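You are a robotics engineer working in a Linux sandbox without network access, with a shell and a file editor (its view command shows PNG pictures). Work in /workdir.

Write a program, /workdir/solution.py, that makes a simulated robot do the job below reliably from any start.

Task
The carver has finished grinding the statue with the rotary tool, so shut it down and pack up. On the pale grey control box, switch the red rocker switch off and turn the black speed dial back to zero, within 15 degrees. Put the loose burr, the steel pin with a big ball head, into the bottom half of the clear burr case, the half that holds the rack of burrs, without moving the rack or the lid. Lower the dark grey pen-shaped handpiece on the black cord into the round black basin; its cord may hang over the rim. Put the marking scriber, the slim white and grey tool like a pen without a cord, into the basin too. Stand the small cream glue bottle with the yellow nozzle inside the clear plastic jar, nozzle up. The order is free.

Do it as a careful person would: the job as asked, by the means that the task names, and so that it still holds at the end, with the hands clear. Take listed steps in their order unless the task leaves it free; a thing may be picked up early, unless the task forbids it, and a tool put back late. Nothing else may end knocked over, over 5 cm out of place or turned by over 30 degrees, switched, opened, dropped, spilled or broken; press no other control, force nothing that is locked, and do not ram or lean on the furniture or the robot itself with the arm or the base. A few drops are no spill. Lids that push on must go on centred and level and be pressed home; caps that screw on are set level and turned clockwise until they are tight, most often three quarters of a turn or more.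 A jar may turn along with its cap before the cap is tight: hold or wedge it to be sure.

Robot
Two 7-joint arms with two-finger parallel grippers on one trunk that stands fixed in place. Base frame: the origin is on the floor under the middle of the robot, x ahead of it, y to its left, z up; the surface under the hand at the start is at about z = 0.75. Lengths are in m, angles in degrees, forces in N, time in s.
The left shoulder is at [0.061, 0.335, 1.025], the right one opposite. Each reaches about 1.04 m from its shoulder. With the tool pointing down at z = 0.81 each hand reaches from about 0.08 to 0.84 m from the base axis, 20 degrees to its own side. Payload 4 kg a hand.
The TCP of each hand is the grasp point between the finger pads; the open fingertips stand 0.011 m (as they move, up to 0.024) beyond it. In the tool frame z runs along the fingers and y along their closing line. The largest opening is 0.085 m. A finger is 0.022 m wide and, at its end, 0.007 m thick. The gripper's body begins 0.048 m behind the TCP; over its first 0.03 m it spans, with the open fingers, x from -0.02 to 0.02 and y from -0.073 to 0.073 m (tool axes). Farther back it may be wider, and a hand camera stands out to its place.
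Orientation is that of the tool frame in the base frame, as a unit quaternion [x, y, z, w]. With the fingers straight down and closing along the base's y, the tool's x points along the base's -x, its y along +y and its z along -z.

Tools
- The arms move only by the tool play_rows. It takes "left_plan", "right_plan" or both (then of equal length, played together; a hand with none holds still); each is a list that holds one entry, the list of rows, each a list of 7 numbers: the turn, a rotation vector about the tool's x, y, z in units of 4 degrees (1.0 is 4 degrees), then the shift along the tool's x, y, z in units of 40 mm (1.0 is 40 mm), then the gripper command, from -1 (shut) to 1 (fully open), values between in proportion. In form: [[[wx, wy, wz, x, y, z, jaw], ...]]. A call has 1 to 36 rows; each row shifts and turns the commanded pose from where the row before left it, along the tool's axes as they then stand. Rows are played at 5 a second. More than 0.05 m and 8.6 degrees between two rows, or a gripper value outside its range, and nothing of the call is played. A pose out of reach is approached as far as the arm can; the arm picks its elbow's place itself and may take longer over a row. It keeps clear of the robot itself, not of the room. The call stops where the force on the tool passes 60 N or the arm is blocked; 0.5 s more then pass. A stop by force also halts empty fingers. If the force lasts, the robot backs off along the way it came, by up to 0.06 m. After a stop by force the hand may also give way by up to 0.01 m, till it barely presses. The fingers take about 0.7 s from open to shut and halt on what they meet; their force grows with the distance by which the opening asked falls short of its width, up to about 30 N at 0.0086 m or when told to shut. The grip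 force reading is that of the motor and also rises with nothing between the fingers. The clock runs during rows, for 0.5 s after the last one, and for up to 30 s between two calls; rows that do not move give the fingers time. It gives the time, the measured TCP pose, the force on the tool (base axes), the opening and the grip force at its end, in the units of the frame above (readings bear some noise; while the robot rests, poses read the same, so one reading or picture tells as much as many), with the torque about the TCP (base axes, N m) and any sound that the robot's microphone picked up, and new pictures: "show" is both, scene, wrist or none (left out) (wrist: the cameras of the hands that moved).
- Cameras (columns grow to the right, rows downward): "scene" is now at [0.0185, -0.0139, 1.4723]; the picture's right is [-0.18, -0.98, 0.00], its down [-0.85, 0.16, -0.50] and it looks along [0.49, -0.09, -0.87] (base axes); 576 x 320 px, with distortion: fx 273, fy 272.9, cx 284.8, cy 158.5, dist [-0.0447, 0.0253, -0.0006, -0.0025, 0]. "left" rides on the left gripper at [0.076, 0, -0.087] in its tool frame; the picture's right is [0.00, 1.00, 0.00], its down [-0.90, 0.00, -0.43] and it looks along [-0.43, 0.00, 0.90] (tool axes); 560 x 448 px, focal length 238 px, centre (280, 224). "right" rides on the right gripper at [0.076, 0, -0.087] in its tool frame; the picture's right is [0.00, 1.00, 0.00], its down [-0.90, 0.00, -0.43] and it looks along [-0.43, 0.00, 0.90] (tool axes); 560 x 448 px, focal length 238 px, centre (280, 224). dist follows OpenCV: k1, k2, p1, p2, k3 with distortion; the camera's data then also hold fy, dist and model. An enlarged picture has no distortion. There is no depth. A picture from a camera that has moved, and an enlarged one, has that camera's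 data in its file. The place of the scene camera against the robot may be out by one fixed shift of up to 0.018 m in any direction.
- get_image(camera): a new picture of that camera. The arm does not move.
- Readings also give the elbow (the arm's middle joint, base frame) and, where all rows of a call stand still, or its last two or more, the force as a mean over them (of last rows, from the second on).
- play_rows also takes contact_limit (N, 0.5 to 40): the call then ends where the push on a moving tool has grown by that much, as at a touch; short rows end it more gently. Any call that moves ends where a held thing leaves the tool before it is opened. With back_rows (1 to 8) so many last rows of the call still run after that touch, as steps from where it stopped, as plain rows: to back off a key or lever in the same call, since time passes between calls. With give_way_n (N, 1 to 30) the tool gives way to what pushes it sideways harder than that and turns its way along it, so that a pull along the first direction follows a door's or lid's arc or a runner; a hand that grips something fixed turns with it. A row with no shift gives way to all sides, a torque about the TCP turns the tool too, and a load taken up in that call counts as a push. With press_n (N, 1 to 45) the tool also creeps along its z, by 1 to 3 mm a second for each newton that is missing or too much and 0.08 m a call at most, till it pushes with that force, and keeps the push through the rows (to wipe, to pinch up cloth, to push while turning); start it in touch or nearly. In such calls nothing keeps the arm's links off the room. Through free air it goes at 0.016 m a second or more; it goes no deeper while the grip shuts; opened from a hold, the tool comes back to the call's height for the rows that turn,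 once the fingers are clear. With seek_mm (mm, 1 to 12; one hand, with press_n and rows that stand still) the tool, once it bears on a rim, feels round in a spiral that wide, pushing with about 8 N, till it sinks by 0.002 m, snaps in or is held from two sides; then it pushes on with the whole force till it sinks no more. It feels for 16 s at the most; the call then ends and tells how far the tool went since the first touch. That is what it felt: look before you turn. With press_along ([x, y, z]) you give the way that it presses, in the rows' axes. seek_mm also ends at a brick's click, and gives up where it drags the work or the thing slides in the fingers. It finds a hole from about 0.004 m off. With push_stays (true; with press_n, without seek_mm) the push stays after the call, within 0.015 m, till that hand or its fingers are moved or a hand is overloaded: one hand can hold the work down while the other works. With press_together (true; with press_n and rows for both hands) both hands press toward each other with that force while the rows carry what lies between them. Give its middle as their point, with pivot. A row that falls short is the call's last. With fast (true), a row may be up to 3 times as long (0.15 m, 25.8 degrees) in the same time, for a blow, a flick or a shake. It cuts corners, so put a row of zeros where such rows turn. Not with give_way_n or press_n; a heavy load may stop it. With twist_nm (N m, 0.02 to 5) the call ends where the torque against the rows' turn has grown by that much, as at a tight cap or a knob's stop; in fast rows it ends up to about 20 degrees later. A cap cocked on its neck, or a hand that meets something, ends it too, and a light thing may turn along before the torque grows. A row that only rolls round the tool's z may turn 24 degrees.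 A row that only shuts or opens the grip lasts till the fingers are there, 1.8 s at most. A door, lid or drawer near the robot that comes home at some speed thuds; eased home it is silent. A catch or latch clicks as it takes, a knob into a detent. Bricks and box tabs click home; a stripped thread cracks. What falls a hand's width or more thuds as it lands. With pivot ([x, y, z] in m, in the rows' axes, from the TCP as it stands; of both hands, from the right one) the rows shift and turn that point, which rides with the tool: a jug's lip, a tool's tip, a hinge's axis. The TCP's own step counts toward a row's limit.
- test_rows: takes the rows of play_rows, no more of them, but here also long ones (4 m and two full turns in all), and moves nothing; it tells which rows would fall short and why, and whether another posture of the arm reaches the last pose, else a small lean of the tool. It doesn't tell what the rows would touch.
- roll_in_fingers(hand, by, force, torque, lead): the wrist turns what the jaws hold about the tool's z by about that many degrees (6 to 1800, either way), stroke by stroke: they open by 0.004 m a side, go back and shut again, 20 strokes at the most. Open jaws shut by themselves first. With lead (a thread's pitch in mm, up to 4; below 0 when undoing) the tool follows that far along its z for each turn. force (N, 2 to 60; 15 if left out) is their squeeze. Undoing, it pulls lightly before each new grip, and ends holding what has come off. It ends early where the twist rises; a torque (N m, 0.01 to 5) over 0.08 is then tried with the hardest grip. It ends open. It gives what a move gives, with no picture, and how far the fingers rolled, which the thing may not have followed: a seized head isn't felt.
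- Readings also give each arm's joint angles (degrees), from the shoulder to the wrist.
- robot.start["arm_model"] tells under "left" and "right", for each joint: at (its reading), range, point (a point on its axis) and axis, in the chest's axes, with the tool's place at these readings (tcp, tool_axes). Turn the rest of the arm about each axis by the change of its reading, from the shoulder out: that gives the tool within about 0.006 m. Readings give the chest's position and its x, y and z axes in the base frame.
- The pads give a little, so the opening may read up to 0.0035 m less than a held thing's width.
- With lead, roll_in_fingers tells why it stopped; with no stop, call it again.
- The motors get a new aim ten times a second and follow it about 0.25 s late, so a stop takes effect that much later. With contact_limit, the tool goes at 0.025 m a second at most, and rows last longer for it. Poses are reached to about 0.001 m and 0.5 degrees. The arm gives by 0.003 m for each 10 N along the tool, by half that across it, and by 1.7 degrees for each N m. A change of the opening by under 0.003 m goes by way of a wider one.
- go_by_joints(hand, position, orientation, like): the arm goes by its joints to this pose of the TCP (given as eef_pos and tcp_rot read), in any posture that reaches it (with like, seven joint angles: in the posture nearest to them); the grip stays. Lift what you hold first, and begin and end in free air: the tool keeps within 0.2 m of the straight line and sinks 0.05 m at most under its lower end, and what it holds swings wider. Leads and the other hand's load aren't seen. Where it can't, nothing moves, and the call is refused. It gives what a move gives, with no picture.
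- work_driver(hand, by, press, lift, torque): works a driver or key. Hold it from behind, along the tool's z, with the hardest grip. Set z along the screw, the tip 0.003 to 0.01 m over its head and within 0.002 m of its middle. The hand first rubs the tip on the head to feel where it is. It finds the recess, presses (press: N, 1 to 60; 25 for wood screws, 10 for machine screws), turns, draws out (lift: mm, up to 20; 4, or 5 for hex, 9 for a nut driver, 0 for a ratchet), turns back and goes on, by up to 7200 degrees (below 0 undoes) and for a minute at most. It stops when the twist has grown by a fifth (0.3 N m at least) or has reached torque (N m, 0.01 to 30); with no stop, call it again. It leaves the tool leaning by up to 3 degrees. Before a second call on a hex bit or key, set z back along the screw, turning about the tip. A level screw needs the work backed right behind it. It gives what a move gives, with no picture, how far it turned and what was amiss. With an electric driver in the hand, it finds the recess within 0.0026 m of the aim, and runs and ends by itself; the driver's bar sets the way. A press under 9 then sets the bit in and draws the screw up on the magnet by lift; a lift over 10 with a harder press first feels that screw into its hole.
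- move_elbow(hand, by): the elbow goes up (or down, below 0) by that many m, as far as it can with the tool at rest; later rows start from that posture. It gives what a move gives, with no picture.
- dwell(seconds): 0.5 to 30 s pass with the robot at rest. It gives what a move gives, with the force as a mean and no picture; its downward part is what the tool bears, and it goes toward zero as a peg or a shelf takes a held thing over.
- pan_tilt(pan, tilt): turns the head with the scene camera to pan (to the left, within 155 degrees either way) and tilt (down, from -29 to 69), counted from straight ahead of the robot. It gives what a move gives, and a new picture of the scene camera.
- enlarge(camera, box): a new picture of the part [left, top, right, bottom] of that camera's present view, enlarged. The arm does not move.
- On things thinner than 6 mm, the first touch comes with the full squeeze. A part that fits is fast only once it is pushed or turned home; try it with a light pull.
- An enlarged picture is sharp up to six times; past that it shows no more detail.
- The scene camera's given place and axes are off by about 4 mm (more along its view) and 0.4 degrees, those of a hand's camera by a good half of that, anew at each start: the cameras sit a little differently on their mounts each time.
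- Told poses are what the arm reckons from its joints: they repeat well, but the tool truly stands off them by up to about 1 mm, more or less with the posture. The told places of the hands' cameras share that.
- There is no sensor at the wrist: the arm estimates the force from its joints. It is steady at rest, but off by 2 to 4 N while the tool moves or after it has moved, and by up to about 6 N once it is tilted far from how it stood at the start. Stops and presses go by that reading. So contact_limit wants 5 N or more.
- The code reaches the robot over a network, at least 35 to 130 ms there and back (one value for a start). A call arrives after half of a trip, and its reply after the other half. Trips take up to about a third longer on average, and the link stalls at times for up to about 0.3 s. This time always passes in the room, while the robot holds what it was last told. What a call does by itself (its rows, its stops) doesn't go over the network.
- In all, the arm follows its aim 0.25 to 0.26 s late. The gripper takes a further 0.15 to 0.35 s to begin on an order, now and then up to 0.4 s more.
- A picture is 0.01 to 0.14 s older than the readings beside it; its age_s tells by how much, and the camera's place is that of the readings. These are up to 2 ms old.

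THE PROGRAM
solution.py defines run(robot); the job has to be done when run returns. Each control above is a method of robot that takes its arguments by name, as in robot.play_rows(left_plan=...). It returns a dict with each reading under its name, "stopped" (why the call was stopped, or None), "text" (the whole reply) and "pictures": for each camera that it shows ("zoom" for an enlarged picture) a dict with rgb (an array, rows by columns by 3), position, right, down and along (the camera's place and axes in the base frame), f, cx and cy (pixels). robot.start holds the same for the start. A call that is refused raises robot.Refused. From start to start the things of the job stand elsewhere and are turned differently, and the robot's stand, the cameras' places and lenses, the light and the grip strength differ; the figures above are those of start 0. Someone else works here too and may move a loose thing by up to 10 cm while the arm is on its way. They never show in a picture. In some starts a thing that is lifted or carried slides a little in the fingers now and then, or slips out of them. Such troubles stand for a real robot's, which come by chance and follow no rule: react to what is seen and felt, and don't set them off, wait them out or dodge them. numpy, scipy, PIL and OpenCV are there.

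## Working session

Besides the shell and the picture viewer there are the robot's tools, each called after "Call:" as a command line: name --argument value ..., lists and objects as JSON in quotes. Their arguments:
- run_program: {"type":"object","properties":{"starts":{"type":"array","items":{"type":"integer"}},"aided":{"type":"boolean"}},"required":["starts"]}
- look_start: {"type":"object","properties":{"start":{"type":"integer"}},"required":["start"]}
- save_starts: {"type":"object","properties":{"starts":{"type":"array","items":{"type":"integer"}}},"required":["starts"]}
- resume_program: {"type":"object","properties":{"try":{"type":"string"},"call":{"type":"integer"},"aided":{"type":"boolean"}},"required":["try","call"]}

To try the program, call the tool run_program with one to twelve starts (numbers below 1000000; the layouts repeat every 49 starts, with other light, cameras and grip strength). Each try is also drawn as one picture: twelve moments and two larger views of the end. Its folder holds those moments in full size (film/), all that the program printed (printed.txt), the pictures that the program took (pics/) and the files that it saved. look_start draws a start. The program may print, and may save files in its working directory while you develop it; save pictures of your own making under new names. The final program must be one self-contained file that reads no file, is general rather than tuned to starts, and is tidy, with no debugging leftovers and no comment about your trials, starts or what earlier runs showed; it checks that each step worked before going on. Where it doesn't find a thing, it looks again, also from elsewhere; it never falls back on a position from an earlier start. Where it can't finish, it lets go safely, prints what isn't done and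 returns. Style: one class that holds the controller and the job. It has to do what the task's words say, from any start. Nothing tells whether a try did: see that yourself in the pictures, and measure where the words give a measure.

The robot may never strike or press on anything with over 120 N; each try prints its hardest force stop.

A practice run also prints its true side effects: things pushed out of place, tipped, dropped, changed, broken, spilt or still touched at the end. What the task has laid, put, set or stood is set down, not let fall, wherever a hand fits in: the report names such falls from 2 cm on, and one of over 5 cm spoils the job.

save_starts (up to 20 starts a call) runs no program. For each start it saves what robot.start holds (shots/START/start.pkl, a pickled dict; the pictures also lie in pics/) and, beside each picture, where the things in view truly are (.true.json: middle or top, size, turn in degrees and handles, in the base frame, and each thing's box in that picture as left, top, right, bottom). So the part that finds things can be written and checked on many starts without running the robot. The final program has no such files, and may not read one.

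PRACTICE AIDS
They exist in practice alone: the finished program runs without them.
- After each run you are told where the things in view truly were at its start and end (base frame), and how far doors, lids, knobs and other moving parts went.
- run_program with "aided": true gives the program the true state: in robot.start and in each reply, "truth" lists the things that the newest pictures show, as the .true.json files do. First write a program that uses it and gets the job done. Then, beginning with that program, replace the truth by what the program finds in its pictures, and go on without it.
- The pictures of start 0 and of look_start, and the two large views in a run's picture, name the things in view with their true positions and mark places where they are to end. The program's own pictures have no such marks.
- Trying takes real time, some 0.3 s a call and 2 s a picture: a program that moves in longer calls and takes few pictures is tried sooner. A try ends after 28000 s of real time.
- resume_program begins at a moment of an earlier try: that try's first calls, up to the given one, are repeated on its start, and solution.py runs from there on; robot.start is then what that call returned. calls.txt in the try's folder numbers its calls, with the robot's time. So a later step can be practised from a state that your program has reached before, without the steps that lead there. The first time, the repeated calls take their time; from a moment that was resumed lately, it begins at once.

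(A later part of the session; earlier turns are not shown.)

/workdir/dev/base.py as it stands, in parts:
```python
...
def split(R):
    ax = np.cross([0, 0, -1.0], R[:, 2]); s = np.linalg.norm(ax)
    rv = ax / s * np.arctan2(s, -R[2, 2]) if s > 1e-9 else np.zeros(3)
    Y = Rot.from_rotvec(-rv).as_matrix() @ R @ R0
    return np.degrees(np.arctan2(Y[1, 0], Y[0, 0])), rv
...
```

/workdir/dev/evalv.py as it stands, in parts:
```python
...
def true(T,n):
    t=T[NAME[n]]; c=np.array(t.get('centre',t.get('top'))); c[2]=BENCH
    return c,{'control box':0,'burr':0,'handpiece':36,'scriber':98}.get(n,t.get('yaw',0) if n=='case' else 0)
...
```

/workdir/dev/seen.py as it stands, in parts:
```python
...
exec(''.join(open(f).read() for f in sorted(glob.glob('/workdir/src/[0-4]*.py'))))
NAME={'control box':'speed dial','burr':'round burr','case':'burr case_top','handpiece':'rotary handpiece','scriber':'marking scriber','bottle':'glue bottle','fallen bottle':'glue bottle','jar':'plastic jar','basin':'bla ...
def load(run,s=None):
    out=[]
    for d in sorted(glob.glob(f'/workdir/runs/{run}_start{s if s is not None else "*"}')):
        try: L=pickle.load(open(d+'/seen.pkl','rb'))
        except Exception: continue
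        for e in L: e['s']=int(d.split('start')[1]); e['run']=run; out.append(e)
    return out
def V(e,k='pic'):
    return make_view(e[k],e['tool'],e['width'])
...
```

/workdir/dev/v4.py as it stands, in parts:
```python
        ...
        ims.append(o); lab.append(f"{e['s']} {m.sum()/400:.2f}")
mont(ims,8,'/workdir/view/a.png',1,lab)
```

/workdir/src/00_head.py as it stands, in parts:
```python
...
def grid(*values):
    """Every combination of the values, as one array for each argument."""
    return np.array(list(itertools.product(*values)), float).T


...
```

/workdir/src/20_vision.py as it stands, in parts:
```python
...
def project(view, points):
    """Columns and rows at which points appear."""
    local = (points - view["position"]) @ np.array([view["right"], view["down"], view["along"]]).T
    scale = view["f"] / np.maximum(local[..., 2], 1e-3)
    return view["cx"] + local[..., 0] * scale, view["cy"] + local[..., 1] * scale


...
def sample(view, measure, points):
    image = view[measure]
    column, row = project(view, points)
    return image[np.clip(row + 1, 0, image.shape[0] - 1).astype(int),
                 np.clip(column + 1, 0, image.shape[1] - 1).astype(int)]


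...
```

```bash
cd /workdir/runs; cut -c1-250 011_start66/log.txt | grep -v 'get_image\|enlarge' | awk '/>stow burr/{f=1} f' | sed -n 1,50p
```

```text
>stow burr [152s]
>pick burr [152s]
>hover_over burr [152s]
  PLAN left 13.9
  PLAN right 3.0
  #50 t=91.4 r12 [0.439, -0.3905, 0.8871] y-179 l24 F[-1.3, 1.2, 2.1] w0.0136 g0.1 q[-27, 43, -35, 88, 22, 81, -12] 
  SPOT burr #52 [0.96 0.60 0.56 0.60 0.42 0.96 z0.97] at [0.3852, -0.3895, 0.75] h1 cal [-0.4, -2.0, -1.5]
  #53 t=93.3 r2 [0.4297, -0.3891, 0.8595] y-179 l24 F[-0.7, 0.6, 2.5] w0.0136 g0.0 q[-28, 44, -35, 92, 23, 76, -14] 
  #54 t=97.1 r11 [0.3981, -0.3901, 0.7876] y-179 l24 F[-2.7, 0.9, 1.3] w0.0136 g0.0 q[-27, 48, -31, 101, 26, 63, -17] 
  #55 t=98.8 r6 [0.3939, -0.3896, 0.7767] y-179 l24 F[-1.8, -0.1, 2.8] w0.0136 g0.0 q[-27, 50, -32, 102, 27, 62, -18] stopped in row 6 (right hand): the force on the tool changed by as much as was asked; the commanded pose now lies on the row's lin
  #56 t=100.0 r3 [0.3942, -0.3897, 0.7767] y-179 l24 F[-1.2, 0.0, 2.8] w0.0136 g0.1 q[-27, 50, -32, 102, 27, 62, -18] stopped in row 3 (right hand): the force on the tool changed by as much as was asked; the commanded pose now lies on the row's lin
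  #57 t=101.3 r2 [0.3941, -0.3897, 0.7767] y-179 l24 F[-1.3, 0.1, 2.4] w0.0028 g21.4 q[-27, 50, -32, 102, 27, 62, -18] 
  #58 t=103.3 r7 [0.3942, -0.3897, 0.8614] y-179 l24 F[-1.2, 1.4, 0.6] w0.0028 g21.5 q[-29, 41, -34, 99, 22, 73, -14] 
<pick right
>set_down right [174s]
>look_down_on right case -68.72243403235838 [174s]
  #59 t=107.3 r17 [0.2592, -0.2706, 0.9108] y-90 l0 F[-0.5, -0.4, 1.1] w0.0028 g21.5 q[-66, 15, -94, 136, 21, 47, 48] 
  SPOT case #61 [0.95 0.68 0.55 0.60 0.58 0.95 z0.94] at [0.2588, -0.224, 0.75] h100 cal [-0.4, -2.0, -1.5]
>lower right 0 [187s]
  #62 t=111.5 r10 [0.1772, -0.161, 0.8634] y-68 l40 F[-2.0, 0.1, 1.9] w0.0028 g21.5 q[-53, -35, -132, 132, 12, 45, 21] 
  #63 t=114.4 r10 [0.1827, -0.1671, 0.8537] y-68 l40 F[-0.7, -0.5, 0.6] w0.0 g21.6 q[-81, -29, -169, 135, 34, 49, -7] stopped in row 3 (right hand): the held thing left the tool; the commanded pose is now the measured one heard: thud
!lower RuntimeError the burr has slipped
!set_down RuntimeError the burr has slipped
!stow RuntimeError the burr has slipped
>recover [197s]
  #64 t=115.6 r2 [0.1831, -0.1674, 0.854] y-68 l40 F[-1.6, -0.3, 1.9] w0.008 g0.0 q[-81, -29, -169, 135, 34, 49, -6] 
  #65 t=117.2 r7 [0.1691, -0.1559, 0.903] y-68 l40 F[-1.8, 0.7, 1.2] w0.008 g0.1 q[-68, -23, -156, 129, 25, 58, 5]  right hand out of reach, approached as far as the arm can: row 5 (row 5: the arm would meet the robot's body; short by 0.013 m and 0.0
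>is_stowed burr [200s]
>look_down_on right case [200s]
  #66 t=119.9 r11 [0.265, -0.2479, 0.9316] y-30 l10 F[-3.2, 1.8, -0.4] w0.0608 g0.1 q[-70, 22, -116, 138, 36, 50, 81] 
  SPOT case #68 [0.92 0.66 0.57 0.62 0.49 0.92 z0.92] at [0.2585, -0.2246, 0.75] h99 cal [-0.4, -2.0, -1.5]
  LITTER 0.00
<is_stowed False
>stow burr [208s]
  #69 t=127.3 r25 [0.3601, -0.2491, 1.0496] y-179 l0 F[-1.2, 0.0, -0.6] w0.0852 g0.0 q[-100, -6, -106, 104, -7, 75, -3] 
  SPOT burr #71 [0.88 0.60 0.54 0.56 0.58 z0.86] NONE cal [-0.4, -2.0, -1.5]
  #72 t=134.6 r10 [0.3585, -0.5005, 1.0709] y180 l0 F[-0.8, 1.4, -0.1] w0.0852 g0.0 q[-152, -15, -104, 95, -15, 81, 50] 
  #73 t=137.9 l14 [0.3994, 0.0601, 1.0599] y-180 l0 F[1.0, -0.9, 1.6] w0.0852 g0.0 q[24, 18, -20, 83, 7, 80, -45] 
  SPOT burr #74 [0.62 0.60 0.55 0.60 0.59] NONE cal [-2.0, -2.0, 3.0]
  #75 t=145.4 l14 [0.3617, 0.4607, 1.0699] y180 l0 F[0.7, -0.9, 0.6] w0.0852 g0.0 q[-18, 3, 7, 99, 0, 78, 25] 
  #76 t=148.8 r14 [0.5198, -0.1193, 1.0398] y180 l10 F[-1.6, 0.6, 0.4] w0.0852 g0.0 q[-116, -34, -111, 81, -32, 76, 3] 
  SPOT burr #77 [0.67 0.56 0.59 0.59 0.66] NONE cal [-0.4, -2.0, -1.5]
  #78 t=155.9 r11 [0.4411, -0.4211, 1.0198] y-180 l0 F[-2.0, -0.7, 0.2] w0.0852 g0.1 q[-149, -25, -111, 95, -24, 77, 42] 
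  SPOT burr #79 [0.62 0.46 0.52 0.48 0.45] NONE cal [-0.4, -2.0, -1.5]
  #80 t=161.4 r8 [0.3415, -0.5505, 1.0501] y-180 l0 F[-0.4, 0.0, 0.2] w0.0852 g0.1 q[-166, -18, -108, 96, -17, 79, 61] 
  SPOT burr #81 [0.58 0.69 0.51 0.50 0.47] NONE cal [-0.4, -2.0, -1.5]
  #82 t=167.5 r14 [0.6602, -0.2788, 1.0308] y180 l25 F[-2.4, -0.6, 0.1] w0.0852 g0.1 q[-141, -35, -118, 83, -43, 58, 28] 
  SPOT burr #83 [0.65 0.59 0.65 0.55 0.62] NONE cal [-0.4, -2.0, -1.5]
  #84 t=174.7 r13 [0.3598, -0.5017, 1.0707] y-180 l0 F[-0.4, 1.4, 1.5] w0.0852 g0.0 q[-154, -15, -105, 95, -15, 82, 51] 
  #85 t=176.9 l8 [0.3804, 0.2799, 1.0797] y-180 l0 F[-0.3, 0.2, 0.0] w0.0852 g0.0 q[0, 2, -9, 98, 1, 80, -10] 
```

```bash
cd /workdir/runs; grep -h -o 'out of reach[^)]*)' 0{09,10,11}_start*/log.txt | sed 's/[0-9]\+\(\.[0-9]\+\)\?/N/g' | sort | uniq -c | sort -rn | head -20; echo; grep -c 'out of reach' 0{09,10,11}_start*/log.txt | tr '\n' ' '; echo; grep -h -o 'the [a-z]* [a-z ]* leant[^N]*N' 0{09,10,11}_start*/log.txt | sort | uniq -c; grep -l 'leant' 0{09,10,11}_start*/log.txt
```

```text
     25 out of reach, approached as far as the arm can: row N (row N: the arm would meet the other arm; short by N m and N degrees)
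      5 out of reach, approached as far as the arm can: row N (row N: the arm would meet the robot's body; short by N m and N degrees)

009_start1/log.txt:0 009_start18/log.txt:0 009_start2/log.txt:0 009_start27/log.txt:0 009_start4/log.txt:0 009_start40/log.txt:0 009_start45/log.txt:0 009_start7/log.txt:0 010_start49/log.txt:0 010_start50/log.txt:0 010_start58/log.txt:0 010_start61/log.txt:0 010_start62/log.txt:0 010_start81/log.txt:0 010_start89/log.txt:0 010_start94/log.txt:0 011_start52/log.txt:0 011_start53/log.txt:0 011_start54/log.txt:0 011_start55/log.txt:0 011_start58/log.txt:0 011_start65/log.txt:16 011_start66/log.txt:1 011_start70/log.txt:2 011_start82/log.txt:0 011_start86/log.txt:0 011_start87/log.txt:2 011_start94/log.txt:9 
      1 the right upper arm leant on something, up to 16 N
      1 the right upper arm leant on something, up to 22 N
011_start94/log.txt
```

```bash
cd /workdir/runs; cut -c1-170 010_start94/log.txt | grep -v 'get_image\|enlarge' | awk '/>stow burr/{f=1} f' | sed -n 1,26p; echo; grep -h 'out of reach' 011_start65/log.txt | head -3 | cut -c1-330; grep -h 'out of reach' 011_start70/log.txt 011_start87/log.txt | cut -c1-330; grep -c thud 0{09,10,11}_start*/log.txt | tr '\n' ' '
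```

```text
>stow burr [267s]
>find case [267s]
<find case
>find burr [267s]
<find burr
>pick burr [267s]
>hover_over burr [267s]
  #62 t=106.0 r12 [0.4434, -0.34, 0.8849] y-179 l24 F[2.4, 1.1, 1.7] w0.0148 g0.1 q[-17, 41, -27, 89, 15, 79, -12] 
>spot_again right burr [275s]
  SPOT burr #64 [0.98* 0.67 0.59 0.60* 0.59 z0.97*] at [0.3843, -0.3396, 0.75] h1 err [-1.7, 0.4] cal [-1.6, 0.4, 3.0]
  #65 t=108.2 r3 [0.4241, -0.3393, 0.8501] y-179 l24 F[1.7, 1.9, -0.1] w0.0148 g0.1 q[-18, 42, -26, 95, 16, 72, -14] 
>feel_toward right 0.008 [282s]
  #66 t=111.7 r10 [0.398, -0.3395, 0.7879] y-180 l24 F[-0.2, 0.9, 2.0] w0.0148 g0.1 q[-17, 46, -25, 102, 19, 61, -17] 
<feel_toward 0.0009770988819001749
>feel_toward right 0.003 [288s]
  #67 t=113.7 r7 [0.3921, -0.3394, 0.7767] y-180 l24 F[1.7, 0.1, 2.3] w0.0148 g0.1 q[-17, 47, -24, 104, 19, 58, -18] stopped in row 7 (right hand): the force on the tool 
<feel_toward 0.002874478416369832
  #68 t=115.2 r2 [0.3921, -0.3394, 0.7767] y-180 l24 F[1.6, -0.8, 1.4] w0.003 g31.8 q[-17, 47, -24, 104, 19, 58, -18] 
  #69 t=117.2 r7 [0.3931, -0.3398, 0.8615] y-180 l24 F[1.0, -0.4, 0.2] w0.003 g31.8 q[-19, 38, -27, 100, 15, 70, -14] 
>set_down right burr [300s]
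  #70 t=122.4 r23 [0.2241, -0.2236, 0.934] y-60 l40 F[-2.2, -0.7, 0.7] w0.003 g31.8 q[34, 18, -69, 142, 45, 73, -16] 
>spot_again right case [313s]
  SPOT case #72 [0.74* 0.65* 0.54 0.56* 0.52 z0.72*] NONE cal [-1.6, 0.4, 3.0]
  #73 t=124.6 r2 [0.2243, -0.2235, 0.9327] y-60 l40 F[-1.1, 0.4, 1.7] w0.003 g31.8 q[35, 19, -68, 142, 45, 74, -16] 
>spot_again right case [321s]
  SPOT case #75 [0.75* 0.59 0.56 0.59* 0.55 z0.69*] NONE cal [-1.6, 0.4, 3.0]

  #67 t=126.5 l10 [0.2304, -0.2562, 0.8746] y145 l26 F[-0.4, 1.8, -0.2] w0.0077 g0.0 q[77, 70, -26, 27, 40, 106, -52]  left hand out of reach, approached as far as the arm can: row 9 (row 9: the arm would meet the other arm; short by 0.012 m and 0.0 degrees)
  #68 t=127.3 l23 [0.2303, -0.2562, 0.8759] y145 l26 F[0.2, 2.0, 0.7] w0.0077 g0.1 q[77, 70, -26, 27, 40, 107, -52]  left hand out of reach, approached as far as the arm can: row 1 (row 1: the arm would meet the other arm; short by 0.027 m and 0.0 degrees)
  #69 t=130.0 r14 [0.2927, -0.3182, 0.9873] y133 l6 F[21.7, -36.9, 12.3] w0.0624 g6.0 q[-44, -12, -33, 127, -13, 60, -30]  right hand out of reach, approached as far as the arm can: row 9 (row 9: the arm would meet the other arm; short by 0.025 m and 5.0 degrees)
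  #71 t=125.8 r11 [0.1728, -0.1539, 0.8787] y-64 l43 F[1.0, -0.5, 4.0] w0.0027 g22.9 q[63, 40, -51, 130, 46, 80, -35]  right hand out of reach, approached as far as the arm can: row 8 (row 8: the arm would meet the robot's body; short by 0.006 m and 2.0 degrees)
  #75 t=135.9 r15 [0.1954, -0.1666, 0.82] y-62 l50 F[1.6, -3.6, 2.4] w0.0069 g0.0 q[70, 53, -42, 131, 54, 78, -44]  right hand out of reach, approached as far as the arm can: row 5 (row 5: the arm would meet the robot's body; short by 0.004 m and 0.0 degrees)
  #62 t=110.9 r11 [0.1841, -0.1634, 0.8758] y-61 l47 F[1.3, -2.5, -0.1] w0.0028 g39.4 q[66, 42, -50, 131, 48, 81, -37]  right hand out of reach, approached as far as the arm can: row 9 (row 9: the arm would meet the robot's body; short by 0.014 m and 4.0 degrees)
  #66 t=122.0 r15 [0.1969, -0.1694, 0.842] y-60 l51 F[-0.3, -2.7, -1.6] w0.0066 g0.0 q[69, 50, -44, 132, 53, 79, -42]  right hand out of reach, approached as far as the arm can: row 9 (row 9: the arm would meet the robot's body; short by 0.011 m and 0.0 degrees)
009_start1/log.txt:0 009_start18/log.txt:0 009_start2/log.txt:0 009_start27/log.txt:0 009_start4/log.txt:0 009_start40/log.txt:0 009_start45/log.txt:0 009_start7/log.txt:0 010_start49/log.txt:0 010_start50/log.txt:0 010_start58/log.txt:1 010_start61/log.txt:0 010_start62/log.txt:0 010_start81/log.txt:0 010_start89/log.txt:0 010_start94/log.txt:1 011_start52/log.txt:0 011_start53/log.txt:0 011_start54/log.txt:0 011_start55/log.txt:0 011_start58/log.txt:0 011_start65/log.txt:0 011_start66/log.txt:1 011_start70/log.txt:0 011_start82/log.txt:0 011_start86/log.txt:0 011_start87/log.txt:0 011_start94/log.txt:2 
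```

```bash
cd /workdir/dev; cat > t9.py <<'E'
from seen import *
ims=[]
for s in (58,65,86,87,66,53,55,52,54,82,70,94):
    L=[e for e in load('011',s) if e['name']=='control box']
    e=L[1]; v=V(e,'zoom'); p=e['found']
    y, z = grid(np.arange(-0.06, 0.06, 0.001), np.arange(0.01, 0.075, 0.001))
    front = p[0] + np.stack([0 * y - 0.092, y, z], -1) @ p[1].T
    c,r=project(v,front); im=v['rgb'][...,::-1].copy()
    cv2.polylines(im,[cv2.convexHull(np.stack([c,r],-1).astype(np.int32))],True,(0,255,255),1)
    cv2.putText(im,str(s),(5,25),0,1,(255,255,255),2)
    print(s,np.nanmax(sample(v,'pale',front)),np.mean((sample(v,"pale",front)>0.15)&(sample(v,"light",front)>5.0)))
    ims.append(cv2.resize(im,(420,336)))
cv2.imwrite('/workdir/view/a.png',np.vstack([np.hstack(ims[i:i+4]) for i in (0,4,8)]))
E
python3 t9.py
```

```text
58 0.0073341266 0.0
65 -0.032873932 0.0
86 -0.055093553 0.0
87 nan 0.0
66 nan 0.0
53 -0.07357155 0.0
55 -0.06794617 0.0
52 0.82902676 0.023333333333333334
54 0.73579466 0.01217948717948718
82 0.8542705 0.020256410256410257
70 0.8449156 0.023717948717948717
94 0.80872875 0.0056410256410256415/workdir/dev/t9.py:11: RuntimeWarning: All-NaN slice encountered
  print(s,np.nanmax(sample(v,'pale',front)),np.mean((sample(v,"pale",front)>0.15)&(sample(v,"light",front)>5.0)))
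```

View /workdir/view/a.png

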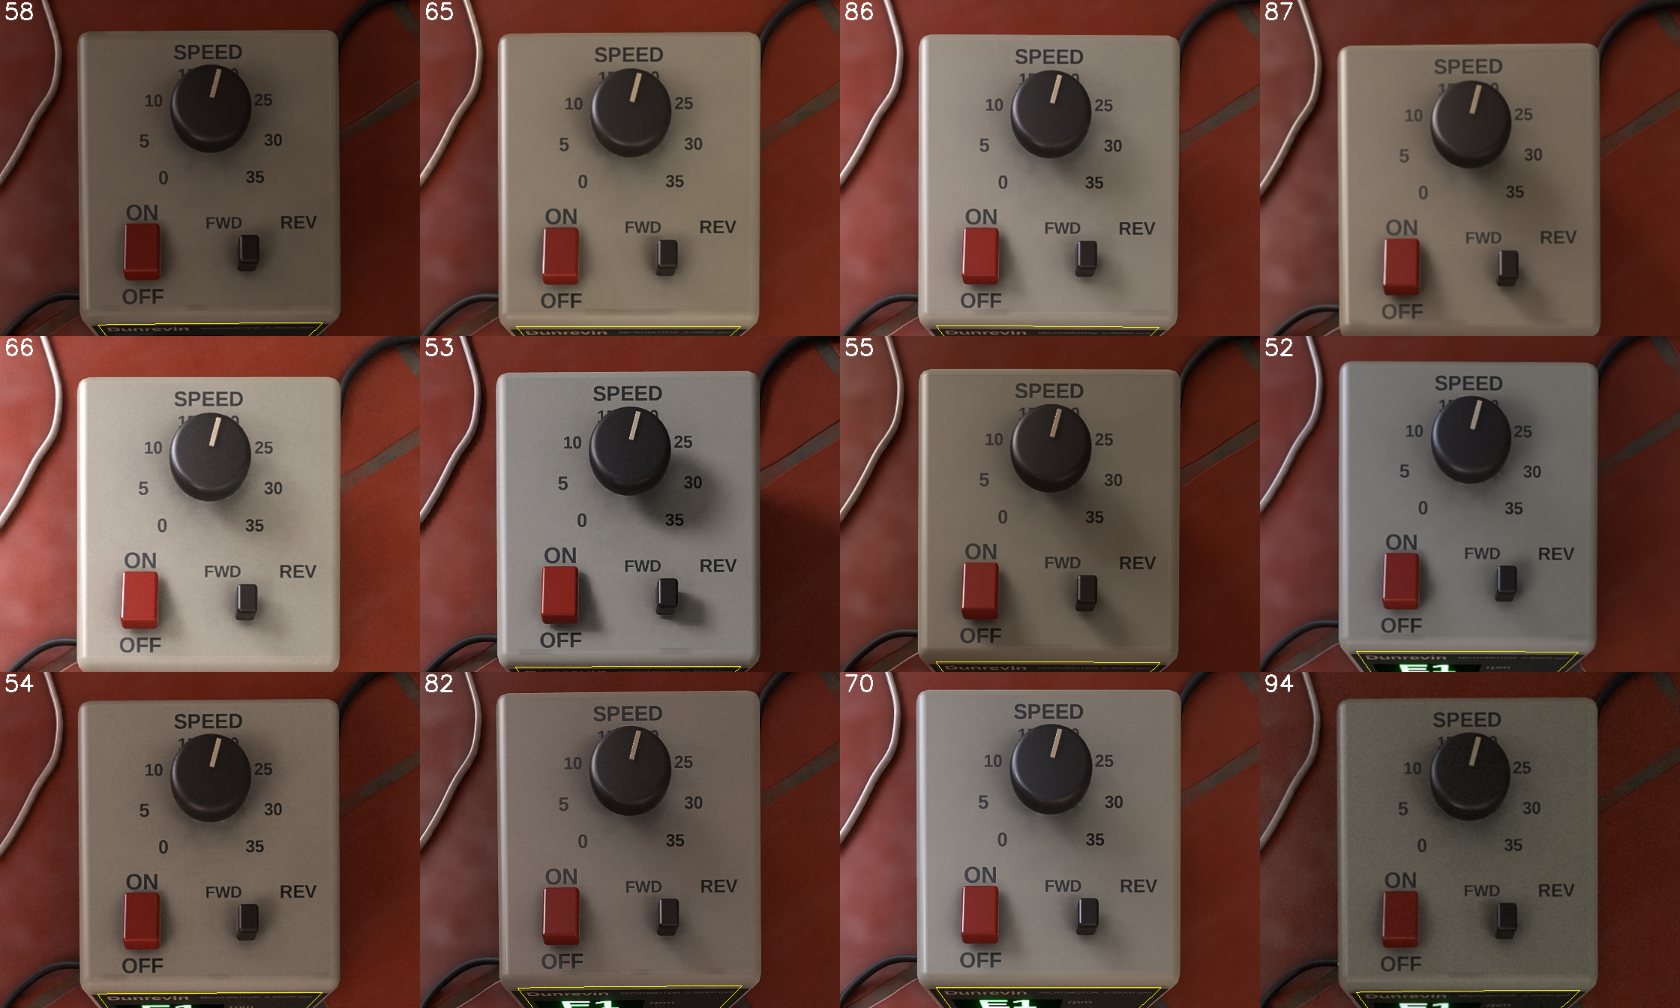

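```bash
cd /workdir/runs; cut -c1-260 011_start65/log.txt | grep -v 'get_image\|enlarge' | awk '/>stow burr/{f=1} f' | sed -n 14,48p | cut -c1-150; grep -h 'leant\|thud\|heard' 011_start65/log.txt 010_start58/log.txt 010_start94/log.txt | cut -c1-400
```

```text
  #59 t=110.5 l7 [0.386, -0.2896, 0.8564] y-179 l0 F[0.5, 0.1, -0.4] w0.0029 g19.8 q[57, 69, -28, 27, 26, 87, -70] 
<pick left
>set_down left [178s]
>look_down_on left case 144.99683310589091 [178s]
  #60 t=113.3 l11 [0.2389, -0.1909, 0.9109] y135 l0 F[1.1, 1.6, -1.0] w0.0029 g19.8 q[50, 46, -42, 75, 30, 70, -48] 
  SPOT case #62 [0.86 0.58 0.60 0.71 0.62 0.85 z0.85] at [0.2738, -0.223, 0.75] h145 cal [0.4, -2.4, -1.5]
>lower left 0 [189s]
  #63 t=117.4 l8 [0.2348, -0.2605, 0.8598] y145 l26 F[1.7, 0.6, -0.1] w0.0029 g20.3 q[78, 72, -25, 25, 40, 106, -52] 
  #64 t=120.3 l8 [0.251, -0.2549, 0.8084] y145 l26 F[-1.3, 1.5, -0.6] w0.0029 g19.5 q[75, 73, -24, 31, 39, 99, -53] 
  #65 t=122.7 l9 [0.2566, -0.2469, 0.7886] y145 l26 F[1.8, 1.9, 2.4] w0.0029 g20.1 q[74, 73, -24, 36, 39, 95, -55] 
<lower -8.924090071293911e-05
  #66 t=124.1 l2 [0.2566, -0.2468, 0.7883] y145 l26 F[-0.1, 1.2, 0.8] w0.0077 g0.1 q[74, 73, -24, 36, 39, 95, -55] 
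  #67 t=126.5 l10 [0.2304, -0.2562, 0.8746] y145 l26 F[-0.4, 1.8, -0.2] w0.0077 g0.0 q[77, 70, -26, 27, 40, 106, -52]  left hand out of reach, approac
>is_stowed burr [208s]
>look_down_on right case [208s]
  #68 t=127.3 l23 [0.2303, -0.2562, 0.8759] y145 l26 F[0.2, 2.0, 0.7] w0.0077 g0.1 q[77, 70, -26, 27, 40, 107, -52]  left hand out of reach, approache
  #69 t=130.0 r14 [0.2927, -0.3182, 0.9873] y133 l6 F[21.7, -36.9, 12.3] w0.0624 g6.0 q[-44, -12, -33, 127, -13, 60, -30]  right hand out of reach, ap
  SPOT case #71 [0.76 0.58 0.58 0.55 0.57 0.78 z0.73] at [0.272, -0.224, 0.75] h145 cal [0.4, -2.0, 0.0]
  LITTER 0.98
<is_stowed True
>is_stowed scriber [218s]
<is_stowed False
>stow scriber [218s]
>pick scriber [218s]
>hover_over scriber [218s]
  PLAN left 0.2
  PLAN right 0.8
  #72 t=134.6 r10 [0.3422, -0.4915, 1.057] y178 l2 F[0.6, -0.8, -0.5] w0.06 g0.0 q[-46, 4, -17, 100, 1, 77, 27] 
  #73 t=139.4 l20 [0.2304, -0.2533, 0.8942] y145 l26 F[0.8, 1.9, -0.5] w0.0456 g0.0 q[96, 75, 81, 29, -52, 112, -26]  left hand out of reach, approach
  SPOT scriber #75 [0.58 0.55 0.54 0.50 0.50 0.37 z0.57] NONE cal [0.4, -2.4, -1.5]
>look_down_on left scriber [232s]
  #76 t=141.5 l20 [0.2303, -0.2532, 0.8941] y145 l26 F[0.5, 1.6, -1.0] w0.0456 g0.0 q[96, 75, 81, 29, -52, 112, -26]  left hand out of reach, approach
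  SPOT scriber #77 [0.54 0.51 0.51 0.50 0.48 0.32] NONE cal [0.0, -2.8, -1.5]
  #78 t=143.7 l20 [0.2303, -0.2533, 0.8941] y145 l26 F[0.5, 1.7, -0.8] w0.0456 g0.0 q[96, 75, 81, 29, -52, 112, -26]  left hand out of reach, approach
  SPOT scriber #80 [0.58 0.53 0.52 0.51 0.49 0.30 z0.56] NONE cal [0.0, -2.8, -1.5]
  #26 t=47.8 r14 [0.7797, -0.267, 0.871] y-180 l25 F[-3.4, -0.3, -0.7] w0.0 g29.4 q[-4, 51, -22, 69, 31, 40, -26] stopped in row 14 (right hand): the force on the tool changed by as much as was asked; the commanded pose now lies on the row's li heard: click
  #77 t=139.1 r16 [0.3598, -0.2506, 1.0503] y180 l0 F[-1.6, -0.4, -0.7] w0.085 g0.0 q[-50, 7, -70, 103, 6, 74, -22]  heard: thud, thud, thud
  #26 t=49.1 r14 [0.7302, -0.265, 0.8706] y-180 l25 F[0.4, 1.4, 1.4] w0.0 g29.4 q[-2, 44, -16, 82, 26, 32, -26] stopped in row 13 (right hand): the force on the tool changed by as much as was asked; the commanded pose now lies on the row's li heard: click
  #79 t=133.9 r22 [0.3605, -0.2506, 1.049] y-180 l0 F[-0.5, 2.2, 1.0] w0.0851 g0.0 q[-12, 2, -27, 104, 1, 74, -15]  heard: thud, thud
```

```bash
cd /workdir; ls runs/011_start65/film; python3 - <<'E'
import pickle,numpy as np
s=pickle.load(open('shots/0/start.pkl','rb'))
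for h in ('left','right'):
    m=s['arm_model'][h]
    print(h); 
    for k,v in m.items():
        if isinstance(v,list) and isinstance(v[0],dict):
            for j in v: print('  ',j)
        else: print(' ',k,v)
print([k for k in s])
E
```

```text
00_0s.png
01_18s.png
02_42s.png
03_63s.png
04_82s.png
05_98s.png
06_124s.png
07_148s.png
08_182s.png
09_216s.png
10_277s.png
11_321s.png
left
  at [13.65, 20.67, -24.45, 76.93, 8.4, 84.12, 142.54]
  range [[-175.0, 175.0], [-126.0, 126.0], [-175.0, 175.0], [2.0, 145.0], [-175.0, 175.0], [-117.0, 117.0], [-175.0, 175.0]]
  point [[0.06, 0.33, -0.1284], [0.0613, 0.3352, 0.0], [0.1349, 0.3239, 0.1968], [0.2033, 0.3013, 0.3946], [0.364, 0.1699, 0.3744], [0.4474, 0.1055, 0.3637], [0.4474, 0.1052, 0.1962]]
  axis [[0.0, 0.0, -1.0], [0.2359, 0.9718, 0.0], [0.343, -0.0833, 0.9356], [0.591, 0.7933, -0.1461], [0.7887, -0.6063, -0.1014], [0.6094, 0.7929, -0.0007], [0.0005, -0.0012, -1.0]]
  slides [False, False, False, False, False, False, False]
  tcp [0.4474, 0.105, 0.0542]
  tool_axes [[-1.0, 0.0014, -0.0005], [0.0014, 1.0, -0.0012], [0.0005, -0.0012, -1.0]]
right
  at [-47.81, 4.99, 2.03, 95.42, -0.19, 79.59, -130.12]
  range [[-175.0, 175.0], [-126.0, 126.0], [-175.0, 175.0], [2.0, 145.0], [-175.0, 175.0], [-117.0, 117.0], [-175.0, 175.0]]
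  point [[0.06, -0.33, -0.1284], [0.056, -0.3336, 0.0], [0.0636, -0.3514, 0.2096], [0.0807, -0.3609, 0.4191], [0.2178, -0.5135, 0.3815], [0.285, -0.5931, 0.3624], [0.2852, -0.5929, 0.1949]]
  axis [[0.0, 0.0, 1.0], [0.7409, 0.6716, 0.0], [-0.0584, 0.0644, -0.9962], [0.7642, 0.645, -0.0031], [-0.634, 0.752, 0.1806], [0.7646, 0.6445, 0.0001], [-0.0002, 0.0, 1.0]]
  slides [False, False, False, False, False, False, False]
  tcp [0.2852, -0.5929, 0.0529]
  tool_axes [[-1.0, -0.0003, -0.0002], [-0.0003, 1.0, 0.0], [0.0002, 0.0, -1.0]]
['stopped', 'text', 'time_s', 'left_eef_pos', 'left_tcp_rot', 'left_wrist_force', 'left_wrist_torque', 'left_grip_width', 'left_grasp_force', 'left_joint angles', 'left_elbow', 'right_eef_pos', 'right_tcp_rot', 'right_wrist_force', 'right_wrist_torque', 'right_grip_width', 'right_grasp_force', 'right_joint angles', 'right_elbow', 'chest position', 'chest axes', 'head pan, tilt', 'pictures', 'arm_model']
```

View /workdir/runs/011_start65/film.png

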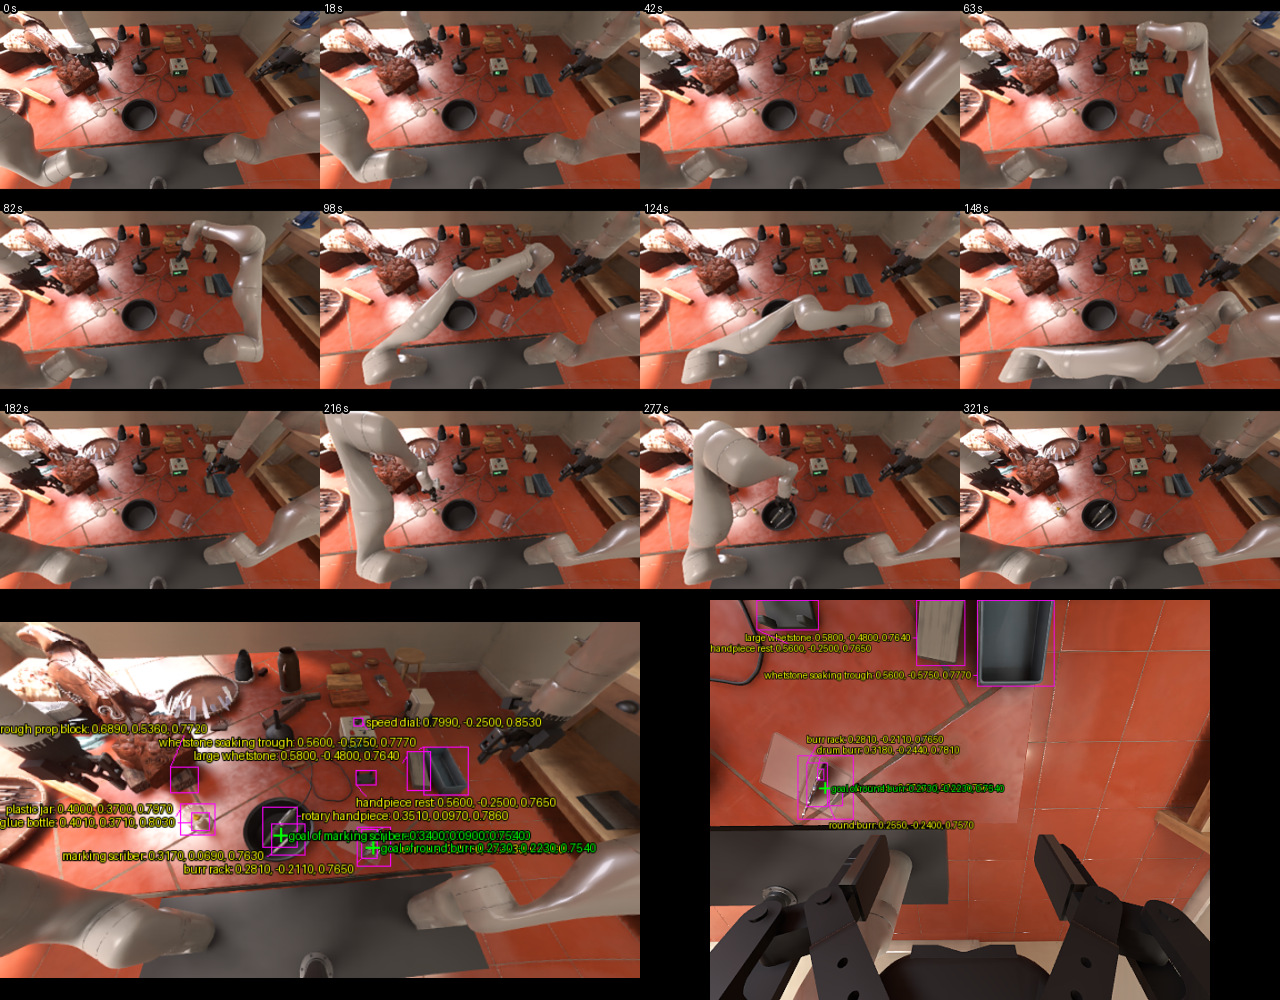

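```bash
cd /workdir/dev; cat > t9.py <<'E'
from seen import *
import json
for t in json.load(open('/workdir/shots/0/pics/000_scene.true.json')) if 0 else []: pass
ims=[]
for s in (58,86,87,52,54,82,70,55,53):
    L=[e for e in load('011',s) if e['name']=='case' and e['found']]
    e=L[-1]; v=V(e,'zoom'); p=e['found']
    im=v['rgb'][...,::-1].copy()
    pts=p[0]+np.array([(-.055,-.035,.004),(.055,-.035,.004),(.055,.033,.004),(-.055,.033,.004)])@p[1].T
    c,r=project(v,pts)
    for a,b in zip(c,r): cv2.circle(im,(int(a),int(b)),2,(0,255,255),-1)
    cv2.putText(im,str(s),(5,25),0,1,(255,255,255),2)
    ims.append(im)
cv2.imwrite('/workdir/view/a.png',np.vstack([np.hstack(ims[i:i+3]) for i in (0,3,6)]))
E
python3 t9.py; ls /workdir/shots/0 /workdir/shots/0/*; python3 - <<'E'
import json,glob
for f in glob.glob('/workdir/shots/0/**/*scene.true.json',recursive=True):
    d=json.load(open(f))
    d=d if isinstance(d,list) else d.get('things',d)
    for t in d:
        if 'burr' in t['name']: print(t)
E
```

```text
/workdir/shots/0/start.pkl

/workdir/shots/0:
pics
start.pkl

/workdir/shots/0/pics:
000_left.json
000_left.png
000_left.true.json
000_right.json
000_right.png
000_right.true.json
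000_scene.json
000_scene.png
000_scene.true.json
{'name': 'round burr', 'centre': [0.386, -0.39, 0.753], 'size': [0.007, 0.007, 0.052], 'yaw': -90.0, 'tilt': 87, 'foot_top_z': [0.747, 0.758]}
{'name': 'burr case', 'top': [0.3, -0.291, 0.754], 'size': [0.11, 0.068], 'yaw': -4.0}
{'name': 'burr case lid', 'centre': [0.295, -0.368, 0.753], 'handles': [[0.292, -0.406, 0.755]], 'moves': 'turns', 'axis': [1.0, -0.07, 0.0], 'pivot': [0.297, -0.329, 0.76], 'now': 180.0, 'shut_open': [0.0, 180.0], 'box': [364, 161, 399, 201]}
{'name': 'drum burr', 'centre': [0.308, -0.3, 0.781], 'size': [0.004, 0.004, 0.051], 'yaw': -4.0, 'tilt': 20, 'foot_top_z': [0.756, 0.806]}
{'name': 'flame burr', 'centre': [0.331, -0.302, 0.781], 'size': [0.004, 0.004, 0.051], 'yaw': -4.0, 'tilt': 20, 'foot_top_z': [0.756, 0.806]}
{'name': 'cone burr', 'centre': [0.268, -0.297, 0.781], 'size': [0.004, 0.004, 0.051], 'yaw': -4.0, 'tilt': 20, 'foot_top_z': [0.756, 0.806]}
```

View /workdir/view/a.png

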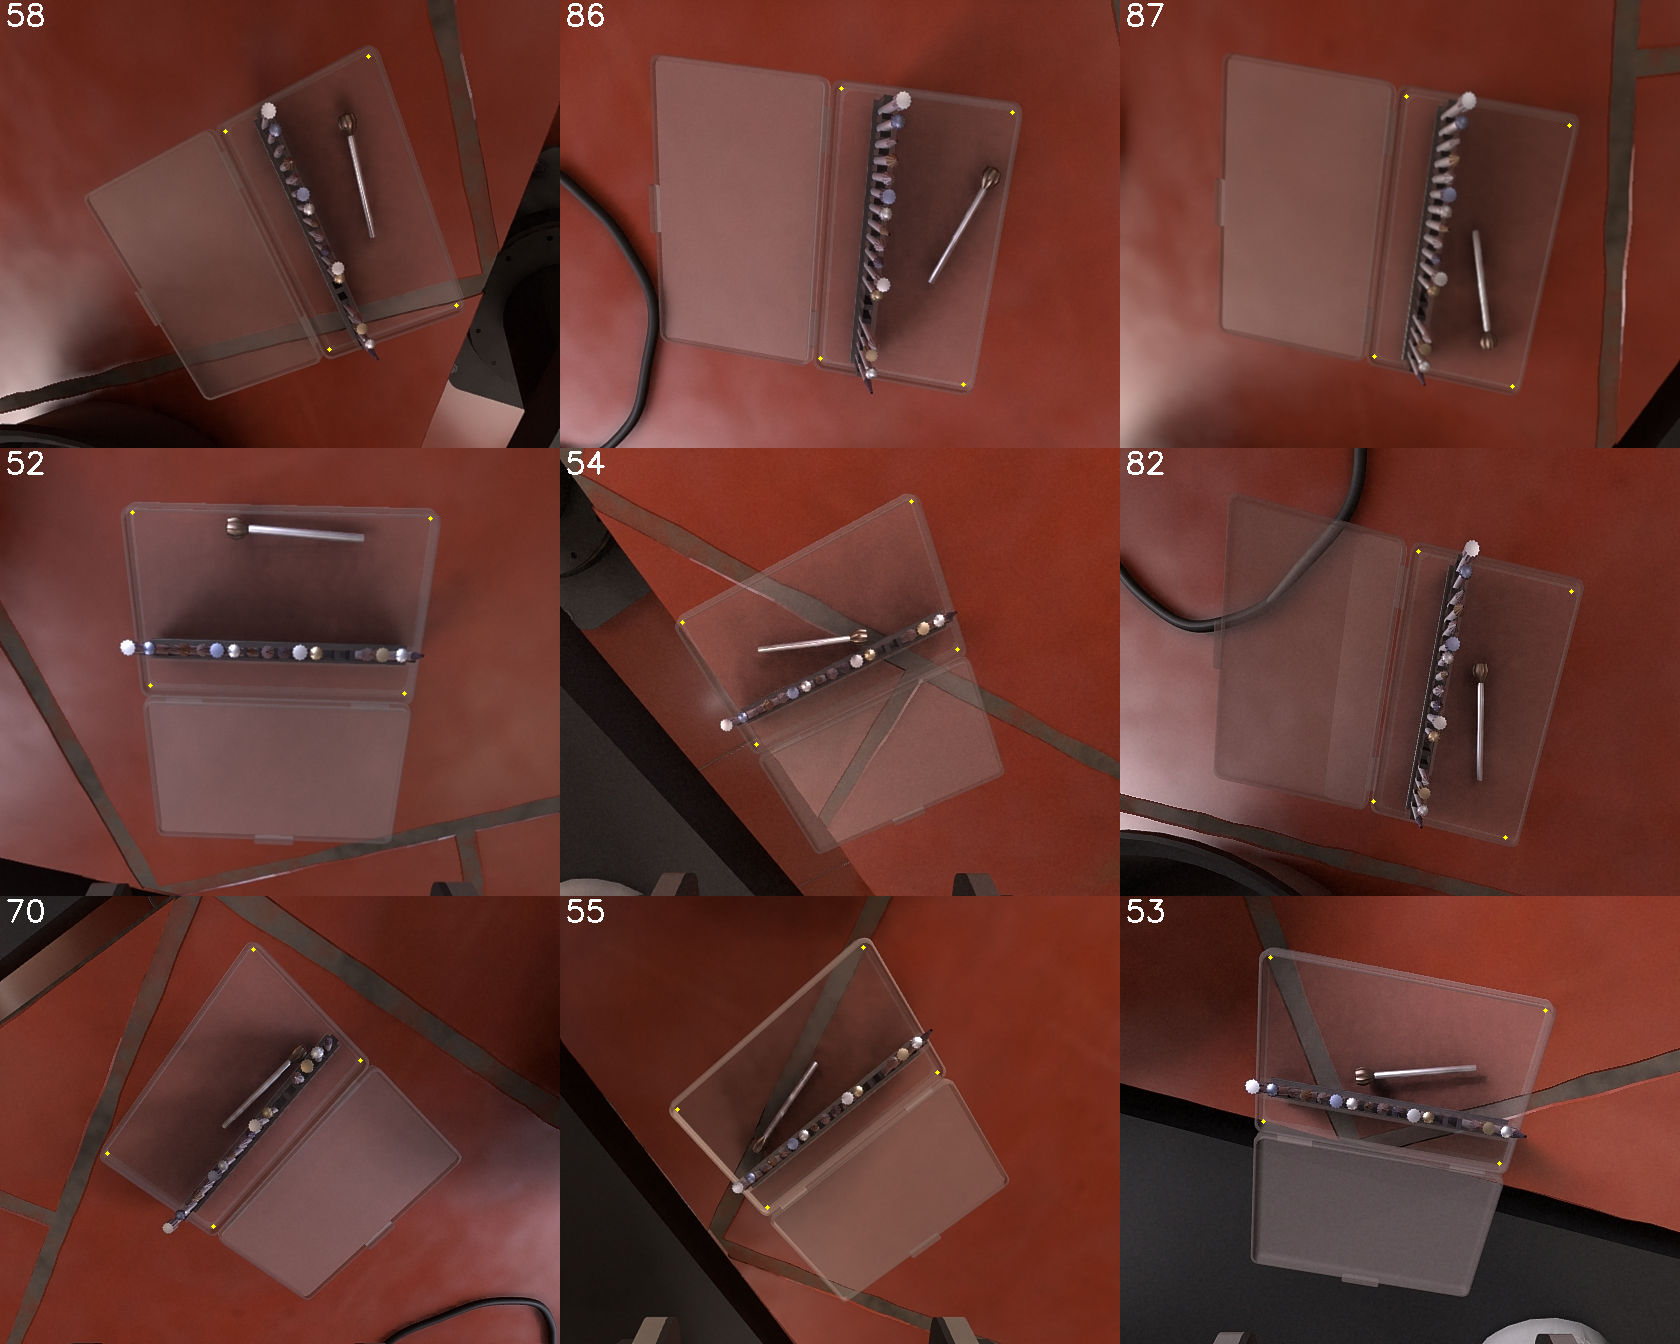

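```bash
cd /workdir/runs; for d in 011_start*; do echo $d $(grep '^<lower' $d/log.txt | awk '{printf "%.1f ", $2*1000}'); done; cd ../dev; cat > t10.py <<'E'
import pickle,numpy as np,re,glob
from scipy.spatial.transform import Rotation as Ro
s=pickle.load(open('/workdir/shots/0/start.pkl','rb'))
def fk(h,q):
    m=s['arm_model'][h]; P=np.array(m['point']+[m['tcp']]); A=np.array(m['axis']); 
    for j in range(7):
        R=Ro.from_rotvec(A[j]*np.radians(q[j]-m['at'][j])).as_matrix()
        P[j+1:]=(P[j+1:]-P[j])@R.T+P[j]; A[j+1:]=A[j+1:]@R.T
    return P+[0,0,1.0248]
for f in sorted(glob.glob('/workdir/runs/01*/log.txt')):
    last={'l':None,'r':None}; prev=None
    for l in open(f):
        m=re.match(r'\s+#(\d+) t=\S+ ([lr])\d+ (\[.*?\]) y(\S+) l(\d+).* q(\[.*?\])',l)
        if not m: continue
        h=m[2]; q=eval(m[6]); P=fk('left' if h=='l' else 'right',q); last[h]=P
        near=np.hypot(P[5,0]+0.05,P[5,1])<0.17
        if 'would meet' in l or near:
            key=tuple(np.round(P[5],2))
            if key==prev: continue
            prev=key
            o=last['l' if h=='r' else 'r']
            print(f.split('/')[-2],m[1],h,'wrist',np.round(P[5],3),'elbow',np.round(P[3],2),'other elbow',np.round(o[3],2), re.findall('would meet ([^;]*)',l))
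E
python3 t10.py
```

```text
011_start52 0.8 -0.1 10.6 -0.1
011_start53 0.2 -0.3 13.7 -0.0
011_start54 -0.4 0.2 10.0 -0.1
011_start55 -0.6 -0.2 17.4 -0.1
011_start58 -0.7 0.0 9.2 -0.3
011_start65 -0.1 0.1 9.8 -0.0
011_start66 1.9 12.7 1.1
011_start70 0.0 0.1 11.4 -0.3
011_start82 0.1 -0.2 4.2 0.0
011_start86 0.5 -0.2 9.5 -0.2
011_start87 -0.4 0.1 12.0 -0.1
011_start94 1.2 6.1 6.3
010_start94 70 r wrist [ 0.052 -0.126  1.172] elbow [ 0.17 -0.27  1.43] other elbow [0.08 0.34 1.44] []
010_start94 73 r wrist [ 0.054 -0.123  1.169] elbow [ 0.17 -0.26  1.42] other elbow [0.08 0.34 1.44] []
011_start65 67 l wrist [ 0.157 -0.367  1.149] elbow [ 0.15 -0.05  1.17] other elbow [ 0.08 -0.36  1.44] ['the other arm']
011_start65 69 r wrist [ 0.263 -0.337  1.294] elbow [-0.01 -0.27  1.44] other elbow [ 0.15 -0.05  1.17] ['the other arm']
011_start65 73 l wrist [ 0.148 -0.365  1.17 ] elbow [ 0.03 -0.08  1.13] other elbow [ 0.08 -0.35  1.44] ['the other arm']
011_start65 98 r wrist [ 0.392 -0.358  1.36 ] elbow [ 0.19 -0.6   1.32] other elbow [ 0.03 -0.08  1.13] ['the other arm']
011_start66 62 r wrist [ 0.028 -0.033  1.102] elbow [-0.1  -0.14  1.37] other elbow [0.07 0.34 1.45] []
011_start66 63 r wrist [ 0.033 -0.041  1.091] elbow [ 0.01 -0.13  1.39] other elbow [0.07 0.34 1.45] []
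011_start66 65 r wrist [ 0.019 -0.026  1.141] elbow [-0.02 -0.18  1.41] other elbow [0.07 0.34 1.45] ["the robot's body"]
011_start70 71 r wrist [ 0.01  -0.025  1.101] elbow [ 0.19 -0.1   1.35] other elbow [0.07 0.35 1.45] ["the robot's body"]
011_start70 72 r wrist [ 0.019 -0.03   1.006] elbow [ 0.19 -0.01  1.27] other elbow [0.07 0.35 1.45] []
011_start70 73 r wrist [ 0.038 -0.046  0.984] elbow [ 0.2  -0.    1.25] other elbow [0.07 0.35 1.45] []
011_start70 75 r wrist [ 0.006 -0.021  1.02 ] elbow [ 0.18 -0.02  1.28] other elbow [0.07 0.35 1.45] ["the robot's body"]
011_start87 62 r wrist [-1.000e-03 -2.900e-02  1.089e+00] elbow [ 0.18 -0.08  1.34] other elbow [0.07 0.34 1.45] ["the robot's body"]
011_start87 63 r wrist [ 0.042 -0.055  1.003] elbow [ 0.21 -0.02  1.27] other elbow [0.07 0.34 1.45] []
011_start87 64 r wrist [ 0.06  -0.068  0.982] elbow [ 0.22 -0.01  1.24] other elbow [0.07 0.34 1.45] []
011_start87 66 r wrist [ 0.005 -0.027  1.038] elbow [ 0.18 -0.03  1.3 ] other elbow [0.07 0.34 1.45] ["the robot's body"]
011_start94 89 l wrist [ 0.077 -0.231  1.154] elbow [0.16 0.03 1.3 ] other elbow [ 0.08 -0.37  1.44] ['the other arm']
011_start94 93 r wrist [ 0.206 -0.24   1.24 ] elbow [-0.03 -0.3   1.43] other elbow [0.16 0.03 1.3 ] ['the other arm']
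011_start94 102 l wrist [ 0.063 -0.21   1.158] elbow [0.15 0.04 1.32] other elbow [-0.13 -0.24  1.39] ['the other arm']
011_start94 106 l wrist [ 0.076 -0.229  1.163] elbow [0.16 0.04 1.31] other elbow [ 0.09 -0.36  1.44] ['the other arm']
011_start94 111 l wrist [ 0.078 -0.232  1.168] elbow [0.16 0.04 1.31] other elbow [ 0.14 -0.39  1.43] ['the other arm']
```

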